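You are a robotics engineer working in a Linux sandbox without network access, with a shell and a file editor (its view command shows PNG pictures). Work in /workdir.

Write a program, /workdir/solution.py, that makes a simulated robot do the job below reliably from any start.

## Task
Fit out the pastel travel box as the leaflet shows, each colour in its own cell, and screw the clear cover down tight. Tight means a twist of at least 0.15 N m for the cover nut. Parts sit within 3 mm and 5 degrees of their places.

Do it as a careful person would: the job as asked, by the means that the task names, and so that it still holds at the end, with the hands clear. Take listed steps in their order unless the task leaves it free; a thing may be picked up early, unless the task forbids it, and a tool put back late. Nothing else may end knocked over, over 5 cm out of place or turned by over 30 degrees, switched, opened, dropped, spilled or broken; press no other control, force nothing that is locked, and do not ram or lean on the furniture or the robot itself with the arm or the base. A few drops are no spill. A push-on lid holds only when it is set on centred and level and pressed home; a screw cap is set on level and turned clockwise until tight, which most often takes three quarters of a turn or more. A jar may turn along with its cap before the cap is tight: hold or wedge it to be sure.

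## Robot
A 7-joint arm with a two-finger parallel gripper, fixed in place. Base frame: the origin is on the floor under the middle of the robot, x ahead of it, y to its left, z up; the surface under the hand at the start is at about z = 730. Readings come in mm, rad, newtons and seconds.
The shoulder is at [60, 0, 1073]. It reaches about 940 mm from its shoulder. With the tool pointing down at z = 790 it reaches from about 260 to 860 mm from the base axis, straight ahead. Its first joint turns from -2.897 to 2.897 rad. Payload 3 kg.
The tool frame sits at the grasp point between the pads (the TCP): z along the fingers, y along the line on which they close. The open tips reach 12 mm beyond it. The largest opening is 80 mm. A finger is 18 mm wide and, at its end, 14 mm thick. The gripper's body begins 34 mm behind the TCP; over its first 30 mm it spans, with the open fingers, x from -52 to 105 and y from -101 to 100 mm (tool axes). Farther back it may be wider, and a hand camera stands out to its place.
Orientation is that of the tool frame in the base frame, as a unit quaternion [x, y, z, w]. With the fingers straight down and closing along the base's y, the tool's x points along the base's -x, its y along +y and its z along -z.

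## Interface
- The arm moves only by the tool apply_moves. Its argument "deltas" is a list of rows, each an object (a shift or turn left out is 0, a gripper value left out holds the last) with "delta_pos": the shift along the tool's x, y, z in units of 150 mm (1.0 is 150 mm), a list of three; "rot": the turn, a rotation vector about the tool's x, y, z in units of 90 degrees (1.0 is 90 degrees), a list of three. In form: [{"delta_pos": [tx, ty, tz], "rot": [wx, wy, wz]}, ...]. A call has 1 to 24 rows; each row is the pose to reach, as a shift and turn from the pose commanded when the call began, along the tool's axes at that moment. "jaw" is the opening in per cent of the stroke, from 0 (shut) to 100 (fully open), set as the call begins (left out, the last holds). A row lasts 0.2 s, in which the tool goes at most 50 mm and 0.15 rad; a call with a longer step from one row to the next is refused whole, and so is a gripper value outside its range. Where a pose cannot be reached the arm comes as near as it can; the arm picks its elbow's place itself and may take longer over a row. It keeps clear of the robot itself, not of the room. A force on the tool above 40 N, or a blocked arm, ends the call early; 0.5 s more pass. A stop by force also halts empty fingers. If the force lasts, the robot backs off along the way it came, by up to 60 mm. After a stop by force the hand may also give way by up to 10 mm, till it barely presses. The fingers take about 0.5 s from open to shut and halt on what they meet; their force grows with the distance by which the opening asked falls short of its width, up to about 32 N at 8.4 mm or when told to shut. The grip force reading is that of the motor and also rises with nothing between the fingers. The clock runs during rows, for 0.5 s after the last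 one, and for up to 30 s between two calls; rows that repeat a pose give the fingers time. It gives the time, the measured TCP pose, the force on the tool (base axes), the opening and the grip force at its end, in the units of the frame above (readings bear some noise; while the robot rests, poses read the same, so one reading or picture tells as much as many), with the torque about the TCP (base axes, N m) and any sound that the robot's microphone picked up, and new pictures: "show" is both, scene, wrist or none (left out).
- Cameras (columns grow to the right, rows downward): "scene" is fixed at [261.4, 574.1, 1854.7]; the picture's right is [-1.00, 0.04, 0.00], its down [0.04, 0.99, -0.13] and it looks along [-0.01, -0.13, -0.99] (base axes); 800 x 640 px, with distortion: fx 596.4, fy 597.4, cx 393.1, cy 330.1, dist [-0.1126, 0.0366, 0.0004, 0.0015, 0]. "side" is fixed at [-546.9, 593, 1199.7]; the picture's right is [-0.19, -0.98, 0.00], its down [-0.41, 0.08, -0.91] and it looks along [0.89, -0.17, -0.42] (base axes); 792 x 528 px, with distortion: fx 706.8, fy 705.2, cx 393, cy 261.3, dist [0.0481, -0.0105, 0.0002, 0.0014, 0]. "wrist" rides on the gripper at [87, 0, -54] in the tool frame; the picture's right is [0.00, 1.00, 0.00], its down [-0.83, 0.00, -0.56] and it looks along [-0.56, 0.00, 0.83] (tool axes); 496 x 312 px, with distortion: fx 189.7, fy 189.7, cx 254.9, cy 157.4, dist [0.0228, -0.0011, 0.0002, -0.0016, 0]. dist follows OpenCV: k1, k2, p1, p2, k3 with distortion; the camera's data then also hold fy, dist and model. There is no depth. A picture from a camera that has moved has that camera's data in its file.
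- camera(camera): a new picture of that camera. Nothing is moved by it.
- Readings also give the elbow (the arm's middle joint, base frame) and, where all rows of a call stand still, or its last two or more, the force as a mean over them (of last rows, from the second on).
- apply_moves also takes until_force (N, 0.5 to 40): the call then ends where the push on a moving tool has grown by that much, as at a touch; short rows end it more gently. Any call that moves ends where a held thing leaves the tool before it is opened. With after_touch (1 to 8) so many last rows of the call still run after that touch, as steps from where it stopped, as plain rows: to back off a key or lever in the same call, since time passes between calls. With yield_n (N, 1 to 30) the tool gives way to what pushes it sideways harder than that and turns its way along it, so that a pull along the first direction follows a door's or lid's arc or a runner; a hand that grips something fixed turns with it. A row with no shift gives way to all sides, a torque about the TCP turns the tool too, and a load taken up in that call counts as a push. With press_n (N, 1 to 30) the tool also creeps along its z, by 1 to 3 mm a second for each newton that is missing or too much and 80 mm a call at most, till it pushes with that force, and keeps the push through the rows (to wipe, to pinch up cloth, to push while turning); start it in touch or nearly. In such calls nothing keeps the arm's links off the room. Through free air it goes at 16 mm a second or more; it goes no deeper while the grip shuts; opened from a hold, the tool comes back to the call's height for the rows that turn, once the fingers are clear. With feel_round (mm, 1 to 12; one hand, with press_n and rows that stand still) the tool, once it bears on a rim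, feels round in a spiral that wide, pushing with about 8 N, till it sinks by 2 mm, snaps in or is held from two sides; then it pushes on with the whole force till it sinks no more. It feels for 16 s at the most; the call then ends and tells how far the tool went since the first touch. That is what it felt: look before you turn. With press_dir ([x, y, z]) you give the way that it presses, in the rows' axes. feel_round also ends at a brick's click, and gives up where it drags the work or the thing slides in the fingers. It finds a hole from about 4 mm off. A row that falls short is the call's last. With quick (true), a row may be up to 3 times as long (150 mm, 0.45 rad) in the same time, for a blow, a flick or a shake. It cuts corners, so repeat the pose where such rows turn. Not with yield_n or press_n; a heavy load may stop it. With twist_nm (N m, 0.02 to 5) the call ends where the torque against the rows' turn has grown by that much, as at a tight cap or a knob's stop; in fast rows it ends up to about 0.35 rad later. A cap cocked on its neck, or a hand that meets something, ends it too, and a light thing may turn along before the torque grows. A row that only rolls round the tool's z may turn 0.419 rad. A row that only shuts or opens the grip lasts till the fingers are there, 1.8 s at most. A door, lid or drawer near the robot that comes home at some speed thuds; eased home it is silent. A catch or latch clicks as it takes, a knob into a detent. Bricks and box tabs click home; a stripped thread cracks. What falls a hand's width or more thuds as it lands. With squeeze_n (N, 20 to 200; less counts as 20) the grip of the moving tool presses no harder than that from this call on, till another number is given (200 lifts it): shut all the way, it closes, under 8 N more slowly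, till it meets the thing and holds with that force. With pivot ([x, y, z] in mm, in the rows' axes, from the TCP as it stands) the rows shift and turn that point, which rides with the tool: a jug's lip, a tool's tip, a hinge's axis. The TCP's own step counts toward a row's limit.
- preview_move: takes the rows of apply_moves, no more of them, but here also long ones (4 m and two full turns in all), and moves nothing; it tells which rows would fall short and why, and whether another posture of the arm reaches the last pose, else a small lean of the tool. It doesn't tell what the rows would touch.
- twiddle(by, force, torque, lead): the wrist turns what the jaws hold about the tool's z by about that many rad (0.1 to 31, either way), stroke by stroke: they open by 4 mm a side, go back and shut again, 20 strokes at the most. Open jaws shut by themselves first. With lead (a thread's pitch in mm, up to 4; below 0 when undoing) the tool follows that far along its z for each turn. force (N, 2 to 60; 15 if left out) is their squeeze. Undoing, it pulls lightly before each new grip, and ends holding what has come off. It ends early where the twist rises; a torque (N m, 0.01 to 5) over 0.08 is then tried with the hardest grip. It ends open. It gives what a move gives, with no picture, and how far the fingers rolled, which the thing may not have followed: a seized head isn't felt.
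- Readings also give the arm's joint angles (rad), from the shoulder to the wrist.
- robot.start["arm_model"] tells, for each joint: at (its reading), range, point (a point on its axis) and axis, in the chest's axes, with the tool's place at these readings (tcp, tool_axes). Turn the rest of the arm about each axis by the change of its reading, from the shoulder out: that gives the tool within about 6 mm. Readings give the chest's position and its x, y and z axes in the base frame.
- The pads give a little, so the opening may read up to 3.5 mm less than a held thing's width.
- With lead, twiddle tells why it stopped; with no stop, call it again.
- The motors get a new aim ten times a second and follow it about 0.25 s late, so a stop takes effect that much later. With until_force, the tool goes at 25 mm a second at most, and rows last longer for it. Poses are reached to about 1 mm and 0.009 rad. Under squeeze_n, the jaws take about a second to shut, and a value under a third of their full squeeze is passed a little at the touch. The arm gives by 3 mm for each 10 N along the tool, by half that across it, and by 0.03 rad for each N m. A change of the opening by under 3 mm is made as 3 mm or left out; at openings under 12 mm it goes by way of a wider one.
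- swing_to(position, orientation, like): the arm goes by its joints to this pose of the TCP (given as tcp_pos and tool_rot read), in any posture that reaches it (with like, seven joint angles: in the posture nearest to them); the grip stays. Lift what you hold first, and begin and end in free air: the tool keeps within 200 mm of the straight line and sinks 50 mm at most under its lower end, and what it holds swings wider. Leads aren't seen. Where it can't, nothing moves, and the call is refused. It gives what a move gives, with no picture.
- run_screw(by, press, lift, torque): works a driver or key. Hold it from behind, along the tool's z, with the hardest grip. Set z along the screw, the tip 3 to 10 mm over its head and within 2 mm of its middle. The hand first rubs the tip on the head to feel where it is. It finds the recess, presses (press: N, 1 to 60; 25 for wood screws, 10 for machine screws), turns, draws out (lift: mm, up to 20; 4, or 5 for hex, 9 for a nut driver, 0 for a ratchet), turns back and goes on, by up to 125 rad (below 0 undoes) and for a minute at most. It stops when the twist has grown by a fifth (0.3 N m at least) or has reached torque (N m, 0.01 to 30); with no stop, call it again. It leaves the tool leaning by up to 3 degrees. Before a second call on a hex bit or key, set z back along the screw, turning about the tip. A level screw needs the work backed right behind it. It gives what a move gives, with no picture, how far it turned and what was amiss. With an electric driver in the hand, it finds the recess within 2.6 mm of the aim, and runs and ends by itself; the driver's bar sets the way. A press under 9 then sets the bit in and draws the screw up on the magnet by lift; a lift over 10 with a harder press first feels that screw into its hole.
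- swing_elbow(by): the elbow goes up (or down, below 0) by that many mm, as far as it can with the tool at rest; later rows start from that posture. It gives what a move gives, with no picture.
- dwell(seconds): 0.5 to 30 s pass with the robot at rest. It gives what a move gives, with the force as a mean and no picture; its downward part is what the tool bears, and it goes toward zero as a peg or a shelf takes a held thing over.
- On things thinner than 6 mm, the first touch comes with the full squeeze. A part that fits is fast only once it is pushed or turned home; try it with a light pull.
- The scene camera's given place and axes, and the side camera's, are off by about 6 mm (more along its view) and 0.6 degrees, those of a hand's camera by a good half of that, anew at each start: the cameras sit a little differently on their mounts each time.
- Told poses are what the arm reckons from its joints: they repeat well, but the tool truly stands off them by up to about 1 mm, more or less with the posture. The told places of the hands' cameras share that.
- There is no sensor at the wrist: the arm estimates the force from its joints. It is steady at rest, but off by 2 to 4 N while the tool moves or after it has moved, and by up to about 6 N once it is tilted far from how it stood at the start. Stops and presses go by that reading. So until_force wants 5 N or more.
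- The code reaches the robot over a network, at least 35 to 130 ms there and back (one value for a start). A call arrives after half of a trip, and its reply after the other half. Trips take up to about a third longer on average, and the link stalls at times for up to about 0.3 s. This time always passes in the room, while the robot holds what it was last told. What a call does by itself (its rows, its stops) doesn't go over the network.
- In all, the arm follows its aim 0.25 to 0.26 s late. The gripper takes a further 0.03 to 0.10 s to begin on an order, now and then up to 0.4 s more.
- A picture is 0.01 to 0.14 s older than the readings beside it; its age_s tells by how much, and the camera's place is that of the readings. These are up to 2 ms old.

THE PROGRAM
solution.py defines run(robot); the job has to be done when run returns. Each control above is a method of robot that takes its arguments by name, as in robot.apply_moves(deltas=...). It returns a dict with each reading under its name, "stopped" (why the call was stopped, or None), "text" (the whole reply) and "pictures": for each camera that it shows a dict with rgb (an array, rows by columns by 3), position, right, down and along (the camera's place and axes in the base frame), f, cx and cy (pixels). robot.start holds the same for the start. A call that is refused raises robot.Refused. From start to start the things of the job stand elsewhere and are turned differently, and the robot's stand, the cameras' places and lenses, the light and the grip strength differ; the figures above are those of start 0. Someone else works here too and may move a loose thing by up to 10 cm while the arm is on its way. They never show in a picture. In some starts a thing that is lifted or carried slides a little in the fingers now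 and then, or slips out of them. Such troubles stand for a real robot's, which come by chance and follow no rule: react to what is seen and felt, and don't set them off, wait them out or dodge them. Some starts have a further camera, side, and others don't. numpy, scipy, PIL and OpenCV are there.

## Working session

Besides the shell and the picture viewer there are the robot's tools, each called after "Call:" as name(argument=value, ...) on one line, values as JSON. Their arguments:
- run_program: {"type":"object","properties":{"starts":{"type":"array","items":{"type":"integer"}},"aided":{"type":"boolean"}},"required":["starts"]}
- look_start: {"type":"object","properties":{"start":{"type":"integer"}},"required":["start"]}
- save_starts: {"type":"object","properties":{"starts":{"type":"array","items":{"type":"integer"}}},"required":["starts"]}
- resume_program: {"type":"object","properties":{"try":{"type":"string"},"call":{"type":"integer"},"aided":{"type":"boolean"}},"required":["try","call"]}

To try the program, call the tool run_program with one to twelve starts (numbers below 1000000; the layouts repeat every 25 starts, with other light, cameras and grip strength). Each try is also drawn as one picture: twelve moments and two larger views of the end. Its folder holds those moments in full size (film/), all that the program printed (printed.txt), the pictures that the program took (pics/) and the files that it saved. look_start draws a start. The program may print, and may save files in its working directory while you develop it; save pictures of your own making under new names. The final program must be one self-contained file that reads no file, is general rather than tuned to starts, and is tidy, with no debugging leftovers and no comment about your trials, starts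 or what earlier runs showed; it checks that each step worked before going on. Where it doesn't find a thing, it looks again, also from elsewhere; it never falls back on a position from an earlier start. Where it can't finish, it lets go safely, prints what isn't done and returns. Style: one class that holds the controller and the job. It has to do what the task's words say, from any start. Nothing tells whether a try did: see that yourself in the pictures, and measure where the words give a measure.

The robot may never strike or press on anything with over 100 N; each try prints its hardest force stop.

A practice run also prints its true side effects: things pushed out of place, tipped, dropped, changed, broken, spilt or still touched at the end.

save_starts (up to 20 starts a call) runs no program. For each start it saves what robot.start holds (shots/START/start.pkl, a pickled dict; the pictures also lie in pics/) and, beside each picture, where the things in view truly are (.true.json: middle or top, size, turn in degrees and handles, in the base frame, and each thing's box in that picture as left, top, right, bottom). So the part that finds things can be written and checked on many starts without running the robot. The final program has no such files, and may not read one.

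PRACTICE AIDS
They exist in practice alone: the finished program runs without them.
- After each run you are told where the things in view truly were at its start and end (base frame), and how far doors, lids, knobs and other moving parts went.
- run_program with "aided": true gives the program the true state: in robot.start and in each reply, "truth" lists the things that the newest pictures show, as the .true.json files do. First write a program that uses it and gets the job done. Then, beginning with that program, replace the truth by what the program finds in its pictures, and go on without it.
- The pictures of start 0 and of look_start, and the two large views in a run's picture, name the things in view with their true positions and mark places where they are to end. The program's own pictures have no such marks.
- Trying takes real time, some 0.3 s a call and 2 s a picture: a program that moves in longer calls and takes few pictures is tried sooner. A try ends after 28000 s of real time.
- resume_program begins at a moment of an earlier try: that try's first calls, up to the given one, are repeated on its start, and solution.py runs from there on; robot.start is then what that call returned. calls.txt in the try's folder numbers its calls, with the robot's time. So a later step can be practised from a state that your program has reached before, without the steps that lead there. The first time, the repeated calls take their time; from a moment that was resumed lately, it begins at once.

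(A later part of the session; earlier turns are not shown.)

```bash
cd /workdir && cat src/d_vision.py src/e_box.py
```

```text
    # ---- the cameras ----

    def view_of(self, picture, on_hand):
        pose = shift(*picture["position"])
        axes = np.column_stack([picture["right"], picture["down"], picture["along"]])
        pose[:3, :3] = Rotation.from_matrix(axes).as_matrix()
        return SimpleNamespace(
            image=cv2.GaussianBlur(picture["rgb"].astype(np.float32), (0, 0), 0.6), pose=pose, tool=self.tool,
            focal=np.array([picture["f"], picture.get("fy", picture["f"])]), on_hand=on_hand,
            centre=np.array([picture["cx"], picture["cy"]]), distortion=picture.get("dist", [0] * 5),
            fingers=moved(self.tool, [(pose, half + 1) for pose, half in self.hand(self.width)[:4]]) * on_hand)

    def look(self, camera="wrist"):
        return self.view_of(self.robot.camera(camera=camera)["pictures"][camera], camera == "wrist")

    def eye(self, view):
        return view.pose @ self.lens if view.on_hand else view.pose

    @staticmethod
    def project(view, points):
        """Pixels of points given in the camera's frame."""
        x, y = (np.clip(points[..., k] / np.maximum(points[..., 2], 1), -2, 2) for k in (0, 1))
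        k1, k2, p1, p2, k3 = view.distortion
        r = np.minimum(x * x + y * y, 3)
        gain = 1 + r * (k1 + r * (k2 + r * k3))
        return view.centre + view.focal * np.stack([x * gain + 2 * p1 * x * y + p2 * (r + 2 * x * x),
                                                    y * gain + p1 * (r + 2 * y * y) + 2 * p2 * x * y], -1)

    def sight(self, view, points, solids=()):
        """The pixels of points, and which of them the view shows."""
        eye = self.eye(view)
        pixels = self.project(view, carry(inv(eye), points))
        inside = ((pixels > 2) & (pixels < np.array(view.image.shape[1::-1]) - 3)).all(-1)
        opaque = [solid for solid in solids if solid[1] is not COVER.half]
        inside[inside] = ~hidden(eye[:3, 3], points[inside], view.fingers + opaque)
        return pixels, inside

    @staticmethod
    def sample(view, pixels):
        return cv2.remap(view.image, pixels.astype(np.float32), None, cv2.INTER_LINEAR, None, cv2.BORDER_REPLICATE)

    def plan_view(self, view, plane, xs, ys, solids=()):
        """The picture redrawn on a plane, and where that is valid."""
        x, y = np.meshgrid(xs, ys)
        pixels, valid = self.sight(view, carry(plane, np.dstack([x, y, 0 * x])), solids)
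        return self.sample(view, pixels), valid

    def colours(self, views, plane, half):
        """The colours that the views show on a patch of a plane."""
        shown = [self.plan_view(view, plane, *(np.linspace(-h, h, 9) for h in half)) for view in views]
        return np.concatenate([image[valid] for image, valid in shown] + [np.full((1, 3), 100)])

    def probe(self, kind, pose, view, solids, spread, radius):
        """Search a view across each visible edge of a model.

        For every sample it gives how its pixel moves with the unknowns, and a table of the nearest
        edge in the picture, and of that edge's strength, for each quarter pixel of such a move.
        """
        eye = self.eye(view)
        edges, camera = kind.edges, inv(eye) @ pose
        exposure = np.einsum("nfk,nk->nf", edges[:, 4:], inv(camera)[:3, 3] - edges[:, 0])
        facing = exposure > 0
        outline, sharp = facing.sum(1) == 1, (edges[:, 4] * edges[:, 5]).sum(1) < 0.5
        bulge = np.einsum("nf,nfk->nk", np.where(outline[:, None], abs(exposure[:, ::-1]), 1), edges[:, 4:])
        points = edges[:, 0] + getattr(kind, "rounding", 0) * unit(bulge)
        pixels, seen = self.sight(view, carry(pose, points), solids)
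        ends = self.project(view, carry(camera, points[:, None] + edges[:, 1:4])) - pixels[:, None]
        along = unit(ends[:, 0])
        across = along[:, ::-1] * [-1, 1]
        widths = np.einsum("nfk,nk->nf", ends[:, 1:], across) * facing
        seen &= (outline | facing.all(1) & sharp) & ~(facing & (abs(widths) < 2.2)).any(1) | outline & ~sharp & seen
        if seen.sum() < 4:
            return None
        points, pixels, along, across = points[seen], pixels[seen], along[seen], across[seen]
        inward = np.sign(widths.sum(1))[seen] * outline[seen]

        slopes = []
        for k in np.flatnonzero(spread):
            step = np.eye(12)[k] * spread[k] / 100
            change = self.project(view, carry(inv(nudge(step[6:])) @ camera @ nudge(step), points)) - pixels
            slopes.append(100 * (change * across).sum(1))

        offsets = np.arange(-4 * radius - 3, 4 * radius + 4) / 4
        lines = pixels[:, None] + offsets[:, None] * across[:, None]
        profile = sum(self.sample(view, lines + k * along[:, None]) for k in (-1, 0, 1)) / 3
        rise = cv2.GaussianBlur(profile[:, 6:] - profile[:, :-6], (7, 1), 1.5)
        grey = rise.mean(2)
        contrast = np.sqrt(grey ** 2 + 3 * ((rise - grey[..., None]) ** 2).sum(2))
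        strength = contrast / (contrast + 0.08 * (profile[:, 3:-3].mean(2) + 30))
        if kind.tone is not None:
            strength *= np.where(inward[:, None] * (rise @ kind.tone) < 0, 0.4, 1)
        peaks = (contrast == maximum_filter(contrast, (1, 7))) & (strength > 0.25)
        peaks[:, [0, -1]] = False
        index = np.arange(peaks.shape[1])
        before = np.maximum.accumulate(np.where(peaks, index, -999), 1)
        after = np.minimum.accumulate(np.where(peaks, index, 999)[:, ::-1], 1)[:, ::-1]
        nearest = np.where(index - before < after - index, before, after)
        return np.transpose(slopes), nearest / 4 - radius, np.take_along_axis(strength, nearest.clip(0, index[-1]), 1)

    def fit(self, kind, pose, views, spread, solids=(), starts=150, lens=(0,) * 6):
        """Move a model till its edges lie on those in the views; give its pose and how well they agree.

        The spread tells how far off the pose may be along and about its own axes. With a spread for
        the lens, the hand camera's mounting is corrected along with it.
        """
        spread = np.r_[spread, lens].astype(float)
        free = spread > 0
        origin, mount, found, quality = pose, self.lens, np.zeros(free.sum()), 0
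        nearest = min(norm(self.eye(view)[:3, 3] - pose[:3, 3]) / view.focal[0] for view in views)
        size = norm(kind.edges[:, 0], axis=1).max()
        wide = int(np.clip(2 * (spread[:3].max() + size * np.radians(spread[3:].max())) / nearest, 5, 40))
        for radius, count in ((wide, starts), (6, starts // 4), (4, 1)):
            probes = [p for view in views if (p := self.probe(kind, pose, view, solids, spread, radius))]
            if not probes:
                return origin, 0
            slopes, targets, strengths = (np.concatenate(column) for column in zip(*probes))
            squares = (slopes[:, :, None] * slopes[:, None]).reshape(len(slopes), -1)
            steps = self.random.normal(size=(max(count, 1), len(found))) * radius / wide
            steps[0] = 0
            for blur in (3, 2, 2, 1.4, 1, 1, 0.7, 0.7):
                moves = steps @ slopes.T
                cells = np.arange(len(slopes)), np.clip((moves + radius) * 4 + 0.5, 0, 8 * radius).astype(int)
                misses = targets[cells] - moves
                weights = strengths[cells] * np.exp(-0.5 * (misses / blur) ** 2)
                normal = (weights @ squares).reshape(len(steps), len(found), -1) + 2 * np.eye(len(found))
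                pull = (weights * misses) @ slopes - 2 * (found + steps)
                steps += np.linalg.solve(normal, pull[..., None])[..., 0]
            best = np.argmax(weights.mean(1) - 0.004 * ((found + steps) ** 2).sum(1))
            found, quality = found + steps[best], weights[best].mean()
            step = np.zeros(12)
            step[free] = found * spread[free]
            pose, self.lens = origin @ nudge(step), mount @ nudge(step[6:])
        return pose, quality

    # ---- the box and the leaflet ----

    def spot_box(self, view):
        """The best match in a view for a brown frame, round a pale floor while it is empty: its score and pose."""
        cell = 5
        xs, ys = np.arange(-600, 1100, cell), np.arange(-1100, 1100, cell)
        ground = TABLE_Z + MAT_STEP if self.bench is None else self.bench[2, 3]
        image, valid = self.plan_view(view, shift(z=ground + RIM - 3), xs, ys)
        logs = np.log(image / self.white + 15)
        warmth, light = logs @ WARM, logs.mean(2)
        x, y = np.meshgrid(*[np.arange(-40, 41) * cell] * 2)
        best = (-np.inf, None)
        for yaw in range(0, 180, 5):
            u, v = abs(carry(turn("z", -yaw), np.dstack([x, y, 0 * x])).transpose(2, 0, 1)[:2])
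            well, body, margin = (u < 124) & (v < 52), (u < 160) & (v < 68), (u < 180) & (v < 88)
            cues = ([(warmth.clip(0.05, 0.35), margin & ~well, body)] if self.steps[0].done
                    else [(warmth, margin, body & ~well), (light, body, well)])
            score = 0
            for channel, area, mark in cues:
                pattern, area = area * (mark - mark[area].mean()) / mark[area].std() / area.sum(), area / area.sum()
                mean, square, match = (cv2.filter2D(a.astype(np.float32), -1, k) for a, k in
                                       ((channel, area), (channel ** 2, area), (channel, pattern)))
                score = score + match / np.sqrt(np.maximum(square - mean ** 2, 0) + 0.01) / len(cues)
            score *= cv2.filter2D(valid.astype(np.float32), -1, body / body.sum()) > 0.8
            row, column = np.unravel_index(score.argmax(), score.shape)
            if score.max() > best[0]:
                best = (score.max(), shift(xs[column], ys[row], ground) @ turn("z", yaw))
        return best

    def find_box(self):
        """Find the box and the leaflet, and calibrate the hand camera on the box."""
        for angle in (0, 20, -40, 60, -80):
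            self.move(shift(z=max(0, 1100 - self.aim[2, 3]) if angle else 0) @ self.aim, jaw=100)
            self.move(turn("z", angle) @ self.aim)
            score, pose = max((self.spot_box(self.look(name)) for name in ("scene", "wrist")), key=lambda s: s[0])
            if score < 0.5:
                continue
            if pose[:3, 1] @ (pose[:3, 3] - self.shoulder) < 0:
                pose = pose @ turn("z", 180)
            self.box = self.bench = pose
            if self.calibrate():
                return
        raise Trouble("the box is not to be seen")

    def calibrate(self):
        self.travel(self.bench @ shift(0, -30, 200) @ turn("z", -90) @ DOWN)
        views = [self.look()]
        score, pose = self.spot_box(views[0])
        if score < 0.5:
            return False
        pose = pose @ turn("z", 180 * (pose[:3, 0] @ self.bench[:3, 0] < 0))
        self.box, _ = self.fit(BOX, pose, views, (8, 8, 3, 0, 0, 3), moved(pose, BOX.solids), 400)
        self.bench, _ = self.fit(LEAFLET, self.box, views, (15, 15, 0, 0, 0, 3), starts=400)
        for x, y, yaw, pitch, roll in ((0, 0, -90, 20, 0), (0, 0, -90, 0, 18), (0, 0, -90, 0, -18),
                                       (-40, -10, -45, 10, 0), (-60, 0, 0, 10, 0), (0, 20, -90, -15, 0),
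                                       (40, -10, -135, 10, 0), (60, 0, -175, 10, 0), (0, 0, -90, 0, 0)):
            goal = self.box @ shift(x, y, 115) @ turn("z", yaw) @ DOWN @ spin((roll, pitch, 0))
            if self.reaches(goal):
                self.travel(goal)
                views.append(self.look())
        self.box, _ = self.fit(BOX, self.box, views, (3, 3, 3, 0, 0, 1), self.fixtures(), 60, (2, 2, 4, 0.4, 0.4, 0.4))
        self.box[2, 3] = self.feel_height(self.box @ shift(z=FLOOR) @ turn("z", -90) @ DOWN) - FLOOR
        self.box, quality = self.fit(BOX, self.box, views, (1, 1, 0, 0, 0, 0.3), self.fixtures(), 20,
                                     (1.5, 1.5, 1.5, 0.3, 0.3, 0.3))
        self.bench[2, 3] = self.box[2, 3]
        self.bench, _ = self.fit(LEAFLET, self.bench, views, (3, 3, 0, 0, 0, 1), moved(self.box, BOX.solids))
        floor = np.median(self.colours(views, self.box @ shift(z=FLOOR), (110, 35)), 0)
        self.white = floor / floor.mean()
        if self.handle_showing(self.box @ turn("z", 180), views) > self.handle_showing(self.box, views) + 0.2:
            self.box = self.box @ turn("z", 180)
        return quality > 0.5

    def handle_showing(self, pose, views):
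        """How much brass is seen where the handle belongs."""
        return np.median(np.log(self.colours(views, pose @ shift(0, -83, 16), (35, 3)) + 15) @ WARM)

    def feel_height(self, spot):
        """Touch a level surface with the shut fingers and give its height."""
        self.travel(spot @ shift(z=-45), jaw=0)
        self.move(spot @ shift(z=-22))
        if not self.move(spot, 2, until_force=5):
            raise Trouble("there is no surface where one was seen")
        self.follow([self.aim @ shift(z=1.5)] * 2)
        height = self.tool[2, 3] - 12
        self.move(spot @ shift(z=-70), jaw=100)
        return height

    def fit_box(self, pose, view, spread):
        """Fit the box with its dividers near a pose; the edges have to agree both along it and across it."""
        edges = [marking(rectangle(step.kind.half[0] - 5, 2), step.place @ shift(z=8))
                 for step in self.steps if step.done and step.kind in DIVIDERS]
        x, y, z = abs(BOX.edges[:, 0]).T
        edges = np.concatenate(edges + [BOX.edges[(x > 159) | (y > 66) | (z == RIM)]]) if edges else BOX.edges
        solids = moved(pose, self.contents())
        solids += moved(self.tool @ self.grip, self.held.kind.solids) if self.held else []
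        whole, across = (SimpleNamespace(tone=WARM, edges=e) for e in (edges, edges[abs(edges[:, 1, 0]) < 0.5]))
        pose, quality = self.fit(whole, pose, [view], (spread, spread, 0, 0, 0, spread / 2), solids, 40 * spread)
        return pose, min(quality, self.fit(across, pose, [view], (0.3, 0.3, 0, 0, 0, 0), solids, 1)[1])

    def watch_box(self, stand, spread=3, **options):
        """Look from a pose that depends on the box and correct the box's pose, searching for it if it is gone."""
        for again in (False, True):
            if again:
                self.regain_box()
            self.travel(stand(), **options)
            view = self.look()
            pose, quality = self.fit_box(self.box, view, spread)
            if quality > 0.3:
                self.box = pose
                break
        return view

    def regain_box(self):
        """Look for the box from above, where it was and round about."""
        for yaw, height in ((-90, 260), (0, 300), (-150, 330)):
            self.travel(self.vantage(self.box[:3, 3], yaw, height))
            view = self.look()
            spotted = self.spot_box(view)[1]
            spotted = spotted @ turn("z", 180 * (spotted[:3, 0] @ self.box[:3, 0] < 0))
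            pose, quality = max((self.fit_box(guess, view, 6) for guess in (self.box, spotted)), key=lambda f: f[1])
            if quality > 0.35:
                self.box = pose
                return
        raise Trouble("the box is not to be seen")

    def vantage(self, target, yaw, height):
        """A tool pose from which the hand camera looks down on a point, as steeply as can be."""
        obstacles = self.obstacles()
        for raised, turned, pitch in product((0, 50, 110), outward(180, 30), (20, 10, 0, -12, -25)):
            pose = self.bench @ turn("z", yaw + turned) @ DOWN @ turn("y", pitch)
            gaze = pose[:3, :3] @ [-0.375, 0, 0.927]
            pose[:3, 3] = target + gaze * (height + raised) / gaze[2] - pose[:3, :3] @ [87, 0, -54]
            if self.reaches(pose) and self.clearance([pose], obstacles) > 20:
                return pose
        raise Trouble("there is no place to look from")
```

```bash
cd /workdir && cat src/f_parts.py src/g_hands.py
```

```text
    # ---- the loose parts ----

    def plan(self, views, level, xs, ys):
        """Fuse views on a level above the mat into plans of oriented edges, warm colour and brightness."""
        x, y = np.meshgrid(xs, ys)
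        points = carry(self.bench, np.dstack([x, y, 0 * x + level]))
        sums, total = np.zeros((4,) + x.shape, np.float32), 1e-3
        for view in views:
            image, valid = self.plan_view(view, self.bench @ shift(z=level), xs, ys,
                                          moved(self.bench, LEAFLET.solids[:1]))
            weight = cv2.erode(np.uint8(valid), np.ones((3, 3))) * unit(points - self.eye(view)[:3, 3])[..., 2] ** 4
            logs = np.log(image / self.white + 15, dtype=np.float32)
            light = logs.mean(2, keepdims=True)
            tones = np.dstack([light, 2 * (logs - light)]) / 8
            square = ((cv2.Sobel(tones, -1, 1, 0) + 1j * cv2.Sobel(tones, -1, 0, 1)) ** 2).sum(2)
            edge = square / (abs(square) + 0.06 * np.sqrt(abs(square)) + 1e-9)
            sums += weight * np.array([edge.real, edge.imag, np.clip((logs @ WARM - 0.12) / 0.25, 0, 1), light[..., 0]])
            total = total + weight
        return sums / total

    @staticmethod
    def likeness(kind, plans, yaw):
        """How much the plans look like a part turned by yaw, at every place."""
        cosines, sines, warm, light = plans
        if kind is PASTEL:
            edge = cosines * np.cos(np.radians(2 * yaw), dtype="f") + sines * np.sin(np.radians(2 * yaw), dtype="f")
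            sides = np.array([-taps(edge, yaw, range(-18, 19, 6), [y]).mean(0) for y in (-9, 9)]
                             + [taps(edge, yaw, [x], (-4, 0, 4)).mean(0) for x in (-24, 24)])
            return (sides.mean(0) + sides.min(0)) / 2 - 0.3 * taps(abs(edge), yaw, range(-15, 16, 6), [0]).mean(0)
        if kind in DIVIDERS:
            end = kind.half[0]
            line = taps(warm, yaw, np.arange(6 - end, end - 4, 8), [0])
            flanks = [taps(warm, yaw, np.arange(6 - end, end - 4, 16), [y]).mean(0) for y in (-16, 16)]
            beyond = taps(warm, yaw, (-end - 10, -end - 5, end + 5, end + 10), [0]).mean(0)
            return (line.min(0) + line.mean(0)) / 2 - 0.7 * np.maximum(*flanks) - 0.3 * beyond
        disc = cv2.blur(warm, (7, 7))
        disc = disc - (taps(disc, 0, (-17, 17), (-17, 17)).mean(0) + taps(disc, 45, (-17, 17), (-17, 17)).mean(0)) / 2
        if kind is NUT:
            return disc
        ring = np.minimum(*(taps(light, angle, (-3.5, 3.5), (-3.5, 3.5)).min(0) for angle in (0, 45))) - light
        return np.clip(taps(maximum_filter(ring, 5), yaw, (-STUD_X, STUD_X), [0]).min(0) * 5, 0, 1) * disc

    def candidates(self, views, kinds, xs, ys):
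        """Rough poses of parts on the mat or the table, the likeliest first."""
        x, y = np.meshgrid(xs, ys)
        in_box = abs(carry(inv(self.box) @ self.bench, np.dstack([x, y, 0 * x])))
        found = {kind.name: [] for kind in kinds}
        for level in {level for kind in kinds for level in kind.levels}:
            plans = self.plan(views, level, xs, ys)
            plans[:3] *= (in_box[..., 0] > 164) | (in_box[..., 1] > 72)
            for kind in (kind for kind in kinds if level in kind.levels):
                best, yaws = np.zeros(x.shape), np.zeros(x.shape)
                for yaw in np.arange(0, 180, kind.yaw_step):
                    score = self.likeness(kind, plans, yaw)
                    yaws[score > best] = yaw
                    best = np.maximum(best, score)
                peaks = (best == maximum_filter(best, 11)) & (best > 0.12)
                found[kind.name] += [(s, self.bench @ shift(u, v, level - kind.rise) @ turn("z", yaw))
                                     for s, u, v, yaw in zip(best[peaks], x[peaks], y[peaks], yaws[peaks])]
        return {name: sorted(poses, key=lambda c: -c[0]) for name, poses in found.items()}

    def facing_views(self, views, pose, count=4):
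        """The views that show a place best."""
        def merit(view):
            way = pose[:3, 3] - self.eye(view)[:3, 3]
            return self.sight(view, carry(pose, CORNERS * 12))[1].mean() * -way[2] / norm(way) ** 2

        return [view for view in sorted(views, key=merit, reverse=True)[:count] if merit(view) > 0]

    def examine(self, kind, pose, views, solids):
        """Fit a part at a rough pose: level on the ground or, where that is doubtful, as else it may lie."""
        quarter = uprighting(pose) if kind in DIVIDERS else np.eye(4)
        axes = abs(quarter[:3, :3])
        outside = abs(carry(inv(self.bench), pose[:3, 3])[0]) - MAT_X
        upright = shift(*pose[:3, 3]) @ turn("z", azimuth(pose[:3, 0]))
        level = upright @ inv(quarter)
        level[2, 3] = self.bench[2, 3] - MAT_STEP * (outside > 0) + axes[:, 2] @ kind.half
        spread = np.r_[axes @ (3, 3, 0.7), axes @ (0.3, 0.3, min(4, 200 / kind.half[0]) * (kind is not NUT))]
        best, quality = self.fit(kind, level, views, spread, solids)
        on_edge = abs(outside) < kind.half[0]
        if quality < 0.5 or on_edge:
            handicap, freedom = 0.02 if on_edge else 0.08, min(6, 400 / kind.half[0])
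            for guess in [pose] + [upright @ rest for rest in kind.rests]:
                other, agreement = self.fit(kind, guess, views, (3, 3, 4, 6, freedom, freedom), solids)
                if agreement - handicap > quality:
                    best, quality = other, agreement - handicap
        return best @ uprighting(best) if kind is PASTEL else best, quality

    def detect(self, views, xs, ys):
        """The parts still to be fitted that the views show."""
        kinds = [kind for kind in KINDS if any(step.kind is kind and not step.done for step in self.steps)]
        candidates, self.parts = self.candidates(views, kinds, xs, ys), []
        for kind in kinds:
            wanted = [step.colour for step in self.steps if step.kind is kind and not step.done]
            taken = self.scenery()
            occupied = [solid for solid in taken if solid[1] is not COVER.half]
            occupied += moved(self.bench, HOLDERS) * (kind is NUT)
            tried, fits = [], []
            for score, pose in candidates[kind.name]:
                fresh = all(norm((pose - other)[:2, 3]) > 12 for other in tried) and len(tried) < len(wanted) + 5
                if fresh and gaps([(pose, np.array([2, 2, 4]))], occupied).min() > 0:
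                    tried.append(pose)
                    fits.append((*self.examine(kind, pose, self.facing_views(views, pose), taken), score))
            found = []
            for pose, quality, score in sorted(fits, key=lambda f: -f[1] - 0.3 * f[2]):
                if quality > 0.33 and gaps(moved(pose, kind.solids), taken).min() > -3:
                    found.append(SimpleNamespace(kind=kind, pose=pose, quality=quality, colour=None))
                    taken = taken + moved(pose, kind.solids)
            self.parts += self.name_colours(found, wanted, views) if kind is PASTEL else found[:len(wanted)]

    def name_colours(self, pastels, colours, views):
        """Match pastels with colours one to one, leaving out those that look like none."""
        misfits = np.array([[self.misfit(shade, colour) for colour in colours]
                            for shade in (self.shade(part.pose, views) for part in pastels)]).reshape(-1, len(colours))
        costs = np.minimum(misfits, 0.5) - 0.6 * np.array([part.quality for part in pastels])[:, None]
        for row, column in zip(*linear_sum_assignment(costs)):
            pastels[row].colour = colours[column] if misfits[row, column] < 0.5 else None
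        return [part for part in pastels if part.colour]

    @staticmethod
    def misfit(shade, colour):
        return norm((shade - SHADES[colour]) * (1, 0.7, 0.6))

    def survey(self):
        """Look over the whole bench and find the loose parts anew."""
        views = []
        for x, y, yaw in ([(x, 110, -90) for x in (0, 250, 430)] + [(x, -110, -90) for x in (430, 250, 0, -250, -480)]
                          + [(x, 110, -90) for x in (-250, -480)] + [(x, 0, 0) for x in range(-540, 441, 140)]):
            try:
                self.travel(self.vantage(carry(self.bench, (x, y, 10)), yaw, 230))
                views.append(self.look())
            except Trouble:
                continue
        self.bench, _ = self.fit(MAT, self.bench, views, (2, 1, 0, 0, 0, 0.3), self.fixtures(), 20)
        self.detect(views, np.arange(-660, 500, CELL), np.arange(-206, 290, CELL))

    def shade(self, pose, views):
        """Two measures of a pastel's hue, and its brightness against the ground round it."""
        shades = []
        for view in self.facing_views(views, pose):
            face = np.median(self.colours([view], pose @ shift(z=9.5), (18, 5)), 0)
            ground = np.median(self.colours([view], pose @ shift(z=-9.5), (70, 70)), 0)
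            red, green, blue = np.log(face / self.white + 10)
            shades.append([red - green, green - blue, np.log((face.max() + 10) / (ground.max() + 10))])
        return np.median(shades, 0)

    # ---- taking and setting down ----

    def seat(self, kind, grip, place):
        """The tool pose that puts a part at its place with that grip, if the hand has room there."""
        tips, obstacles = self.hand(kind.opening)[:2], self.fixtures()
        poses = [self.box @ place @ turn("z", yaw) @ inv(grip) for yaw in range(0, 360, kind.symmetry)]
        for pose in sorted(poses, key=lambda p: abs(self.attitude(p)[2] - self.attitude(self.aim)[2])):
            if kind is PASTEL:
                lowest = min(carry(pose @ finger, CORNERS * half)[:, 2].min() for finger, half in tips)
                pose = shift(z=self.box[2, 3] + RIM + 1.2 - lowest) @ pose
            if (angle_between(pose[:3, 2], -UP) < kind.lean and self.reaches(pose)
                    and self.room([pose], kind.opening, obstacles) > 0.5):
                return pose
        return None

    def plan_grasp(self, part, place, dearest=np.inf, obstacles=None):
        """The best way to take a part: with room for the hand, and if possible fit for its place."""
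        kind, obstacles = part.kind, obstacles or self.obstacles(part)
        obstacles = [solid for solid, gap in zip(obstacles, gaps([(part.pose, kind.half)], obstacles)[0]) if gap < 130]
        quarter = uprighting(part.pose) if kind in DIVIDERS else np.eye(4)
        height, best = abs(quarter[:3, 2]) @ kind.half, None
        flat = height < kind.half[2]
        for cost, yaw, width, offset, level, roll, pitch in FLAT_HOLDS if flat else kind.holds:
            if cost >= dearest:
                break
            level += 9 * abs(np.sin(np.radians(pitch))) * flat
            side = quarter @ turn("z", yaw)
            pinch = shift(offset, 0, level) @ DOWN @ turn("y", pitch) @ shift(z=-TIP)
            tool = part.pose @ side @ shift(z=-height) @ turn("x", roll) @ shift(z=height) @ pinch
            cost += abs(self.attitude(tool)[2] - 200) / 1000 + angle_between(tool[:3, 2], -UP) / 100
            opening = width + max(10, 4 + 4 * height * abs(np.sin(np.radians(roll))))
            if cost >= dearest or not self.reaches(tool) or (gap := self.room([tool], opening, obstacles)) < 0.3:
                continue
            gap = min(gap, self.room([tool @ shift(z=-z) for z in (15, 45)], opening, obstacles))
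            cost += 1.5 * max(0, 3 - gap)
            if gap >= 0.3 and cost < dearest:
                grip = inv(side @ pinch)
                square = not flat and width < 30 and not (roll and kind is PASTEL)
                direct = square and self.seat(kind, grip, place) is not None
                cost += 4 * (not direct)
                if cost < dearest:
                    dearest, best = cost, SimpleNamespace(cost=cost, tool=tool, grip=grip, width=width,
                                                          opening=opening, direct=direct, gap=gap)
        return best

    def view_part(self, part, yaw):
        self.travel(self.vantage(part.pose[:3, 3], yaw, 130 + part.kind.half[0] / 3), jaw=50)
        return self.look()

    def locate(self, part, views):
        """Correct a part's pose from close views."""
        pose, quality = self.examine(part.kind, part.pose, views, self.scenery(part))
        if quality < 0.35 or part.colour and self.misfit(self.shade(pose, views), part.colour) > 0.6:
            raise Trouble(f"the {part.kind.name} is not where it was")
        part.pose, part.quality = pose, quality

    def take(self, part, place):
        """Pick a part up; tell whether this grip will do for its place."""
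        def plan():
            found = self.plan_grasp(part, place)
            if found is None:
                raise Trouble(f"the hand cannot get at the {part.kind.name}")
            return found

        grasp = plan()
        heading = azimuth((inv(self.bench) @ grasp.tool)[:3, 0])
        aside = 50 * (part.kind in DIVIDERS) * (1 if self.attitude(grasp.tool)[2] < 200 else -1)
        views = [self.view_part(part, heading + aside)]
        self.locate(part, views)
        for _ in range(3):
            grasp = plan()
            self.travel(grasp.tool @ shift(z=-45), jaw=grasp.opening / 0.8)
            before = part.pose
            views = views[:1] + [self.look()]
            self.locate(part, views)
            correction = part.pose @ inv(before)
            if norm(rotation_of(correction)) < 3 and norm((part.pose - before)[:3, 3]) < 2:
                break
        goal = correction @ grasp.tool
        self.move(goal @ shift(z=-22))
        if self.move(goal, 5, until_force=8) and norm((goal - self.tool)[:3, 3]) > 2.5:
            raise Trouble(f"the fingers met something on their way to the {part.kind.name}")
        missed = (inv(self.tool) @ goal)[:3, 3]
        self.set_jaws(0)
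        if not grasp.width - 3.5 < self.width < grasp.width + 2.5 or self.width < 1.5:
            raise Trouble(f"the fingers did not close on the {part.kind.name}")
        self.held, self.grip = part, shift(missed[0], 0, missed[2]) @ grasp.grip
        if self.follow([goal @ shift(z=-z) for z in (3, 8, 16, 30, 45)], jaw=0) or self.width < 1.5:
            raise Trouble(f"the {part.kind.name} did not come up")
        return grasp.direct

    def measure_grip(self, view, spread):
        """Correct where the held part sits in the fingers; give how far its corners have shifted."""
        kind = self.held.kind
        edges = kind.edges @ self.grip[:3, :3].T
        edges[:, 0] += self.grip[:3, 3]
        model = SimpleNamespace(**{**vars(kind), "edges": edges})
        pose, firm = self.fit(model, self.tool, [view], (0.7, 0.4, 0.7, 0.3, 0.5, 0.3), starts=20)
        slid, quality = self.fit(model, self.tool, [view], spread)
        if quality > firm + 0.12:
            pose = slid
        elif firm < 0.25:
            return 0
        grip = inv(self.tool) @ pose @ self.grip
        change = norm(carry(grip, CORNERS * kind.half) - carry(self.grip, CORNERS * kind.half), axis=1).max()
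        self.grip = grip
        return change

    def release(self, opening):
        """Open the fingers and draw them back."""
        self.set_jaws(opening)
        self.held = self.grip = None
        self.follow([shift(z=z) @ self.aim for z in (5, 15, 40)])

    def set_down(self, pose):
        """Put the held part down at a pose on the bench."""
        part, goal = self.held, pose @ inv(self.grip)
        self.travel(shift(z=40) @ goal)
        self.move(shift(z=10) @ goal)
        self.move(shift(z=-3) @ goal, 3, until_force=5)
        part.pose = pose
        self.release(self.width + 9)

    def free_pose(self, poses, room):
        """The first of the poses at which the held part has room and the hand can put it."""
        kind, scenery = self.held.kind, self.scenery() + moved(self.bench, HOLDERS)
        obstacles = self.obstacles()
        for pose in poses:
            tool = pose @ inv(self.grip)
            if (self.lies_within(kind, pose) and self.reaches(tool) and gaps(moved(pose, kind.solids), scenery).min() > room
                    and self.room([tool], self.width + 9, obstacles) > 0.3):
                return pose
        return None

    def park(self, shunned=None):
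        """Set the held part down on a free and handy spot of the mat, or else where it was taken from."""
        kind = self.held.kind
        now = self.tool @ self.grip
        quarter = uprighting(now) if kind in DIVIDERS else np.eye(4)
        height, heading = abs(quarter[:3, 2]) @ kind.half, azimuth((inv(self.bench) @ now)[:3, 0])
        here = carry(inv(self.bench), now[:3, 3])[:2]
        spots = sorted(product(range(-380, 381, 20), range(-170, 61, 20)),
                       key=lambda spot: norm(spot) + norm(spot - here) / 2)
        spots = [self.bench @ shift(x, y, height) for x, y in spots]
        spots = [spot for spot in spots if shunned is None or norm((spot - shunned.pose)[:3, 3]) > 200]
        for room in (30, 18, 6):
            poses = (spot @ turn("z", heading + yaw) @ inv(quarter) for spot, yaw in product(spots, outward(180, 30)))
            pose = self.free_pose((p for p in poses if self.lies_within(kind, p, -MAT_X + 15, MAT_X - 15)), room)
            if pose is not None:
                return self.set_down(pose)
        return self.set_down(self.held.pose)

    def fingertip(self, path, obstacles, yaws):
        """The pose, relative to a frame, that rests the shut fingers on it and can follow it along a path; or None."""
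        for pitch, yaw in product(outward(40, 10), yaws):
            pose = turn("z", yaw) @ DOWN @ turn("y", pitch) @ shift(9 * np.sign(pitch), 0, -TIP)
            tools = [frame @ pose for frame in path]
            if all(map(self.reaches, tools)) and self.room(tools + [shift(z=28) @ tools[0]], 0, obstacles) > 1:
                return pose
        return None

    def drag(self, start, goal):
        """Press lightly on a part with the shut fingers at one tool pose, and take it along to another."""
        self.travel(shift(z=28) @ start, jaw=0)
        self.move(shift(z=10) @ start)
        self.move(shift(z=-4) @ start, 2, until_force=5)
        sunk = shift(z=self.tool[2, 3] - start[2, 3] - 2)
        self.follow([sunk @ start] * 2)
        path = self.line(sunk @ start, sunk @ goal, np.clip(norm((goal - start)[:3, 3]) / 8, 1, 12))
        self.follow([sunk @ start] * 2 + path + [sunk @ goal] * 2, press_n=6, press_dir=list(-start[2, :3]))
        self.rise(28)

    def bring_out(self, part, place):
        """Drag a part to where the hand can take it, a standing divider lengthwise; tell whether there was a way."""
        kind, start = part.kind, part.pose
        standing = kind in DIVIDERS and abs(start[2, 2]) > 0.7
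        middle, half = moved(start, kind.solids)[-1]
        top = shift(*middle[:3, 3] + UP * min(half / (abs(middle[2, :3]) + 1e-6))) @ turn("z", azimuth(start[:3, 0]))
        obstacles = self.obstacles(part)
        allowed = np.minimum(1, gaps(moved(start, kind.solids), obstacles).min(0) - 1)
        for distance, angle in product((30, 60, 100, 140, 180, 220), range(0, 360, 180 if standing else 45)):
            ways = [shift(*(top @ turn("z", angle))[:3, 0] * t) for t in np.linspace(0, distance, 12)]
            lane = [solid for way in ways for solid in moved(way @ start, kind.solids)]
            if (gaps(lane, obstacles).min(0) < allowed).any() or not self.lies_within(kind, ways[-1] @ start):
                continue
            touch = self.fingertip([way @ top for way in ways], obstacles, range(0, 360, 90 if standing else 30))
            target = SimpleNamespace(kind=kind, pose=ways[-1] @ start)
            if touch is not None and self.plan_grasp(target, place, 3 if standing else 6, obstacles):
                self.drag(top @ touch, ways[-1] @ top @ touch)
                part.pose = target.pose
                return True
        return False

    def make_way(self, part, place):
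        """See to it that the hand can get at a part, by dragging it or by moving small neighbours aside."""
        def distance(other):
            return gaps([(other.pose, other.kind.half)], [(part.pose, part.kind.half)]).min()

        for _ in range(5):
            if self.plan_grasp(part, place):
                return
            self.locate(part, [self.view_part(part, -90)])
            if self.bring_out(part, place):
                continue
            neighbours = [other for other in sorted(self.parts, key=distance) if other is not part
                          and other.kind in (PASTEL, NUT) and distance(other) < 130 and self.plan_grasp(other, place)]
            if not neighbours:
                return
            self.take(neighbours[0], place)
            self.park(part)

    def lies_within(self, kind, pose, left=-640, right=460):
        x, y, _ = carry(inv(self.bench) @ pose, CORNERS * kind.half).T
        return -195 < y.min() and y.max() < 280 and left < x.min() and x.max() < right

    def stand_up(self):
        """Let a divider that is held flat tip off the mat's edge, and push it upright against that edge."""
        part = self.held
        here = carry(inv(self.bench), self.tool[:3, 3])
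        down = np.sign((self.tool @ self.grip)[2, 1])
        span = part.kind.half[0]
        spots = sorted(product((-1, 1), np.arange(span - 190, 280 - span, 15)),
                       key=lambda spot: abs(spot[0] * MAT_X - here[0]) / 4 + abs(spot[1] + 60))
        poses = [self.bench @ shift(side * (MAT_X + 3), y, 2) @ turn("z", -90 * side * down) @ turn("x", 90 * down)
                 for side, y in spots]
        pose = next((p for room in (45, 25, 10) if (p := self.free_pose(poses, room)) is not None), None)
        if pose is None:
            raise Trouble("there is no room at the mat's edge")
        x, y, _ = carry(inv(self.bench), pose[:3, 3])
        self.travel(self.vantage(pose[:3, 3], -90, 150))
        view = self.look()
        edge = self.fit(MAT, self.bench, [view], (2, 0, 0, 0, 0, 0), self.scenery())[0]
        self.measure_grip(view, (3, 0.3, 1, 0.3, 2, 0.3))
        self.set_down(edge @ inv(self.bench) @ pose)
        wall = edge @ shift(np.sign(x) * MAT_X, y, -MAT_STEP) @ turn("z", 90 - 90 * np.sign(x))
        start, goal = wall @ shift(33, 0, 1.6), wall @ shift(11.5, 0, 1.6)
        touch = self.fingertip([start, wall @ shift(13, 0, 1.6)], self.obstacles(part), (0, 180))
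        if touch is None:
            raise Trouble("the hand has no room at the mat's edge")
        self.travel(shift(z=35) @ start @ touch, jaw=0)
        self.move(start @ touch, 4, until_force=6)
        self.move(goal @ touch, 2, until_force=7)
        self.move(start @ touch, 4)
        self.rise(35)
        part.pose = wall @ shift(2.5, 0, 8) @ turn("z", 90)
```

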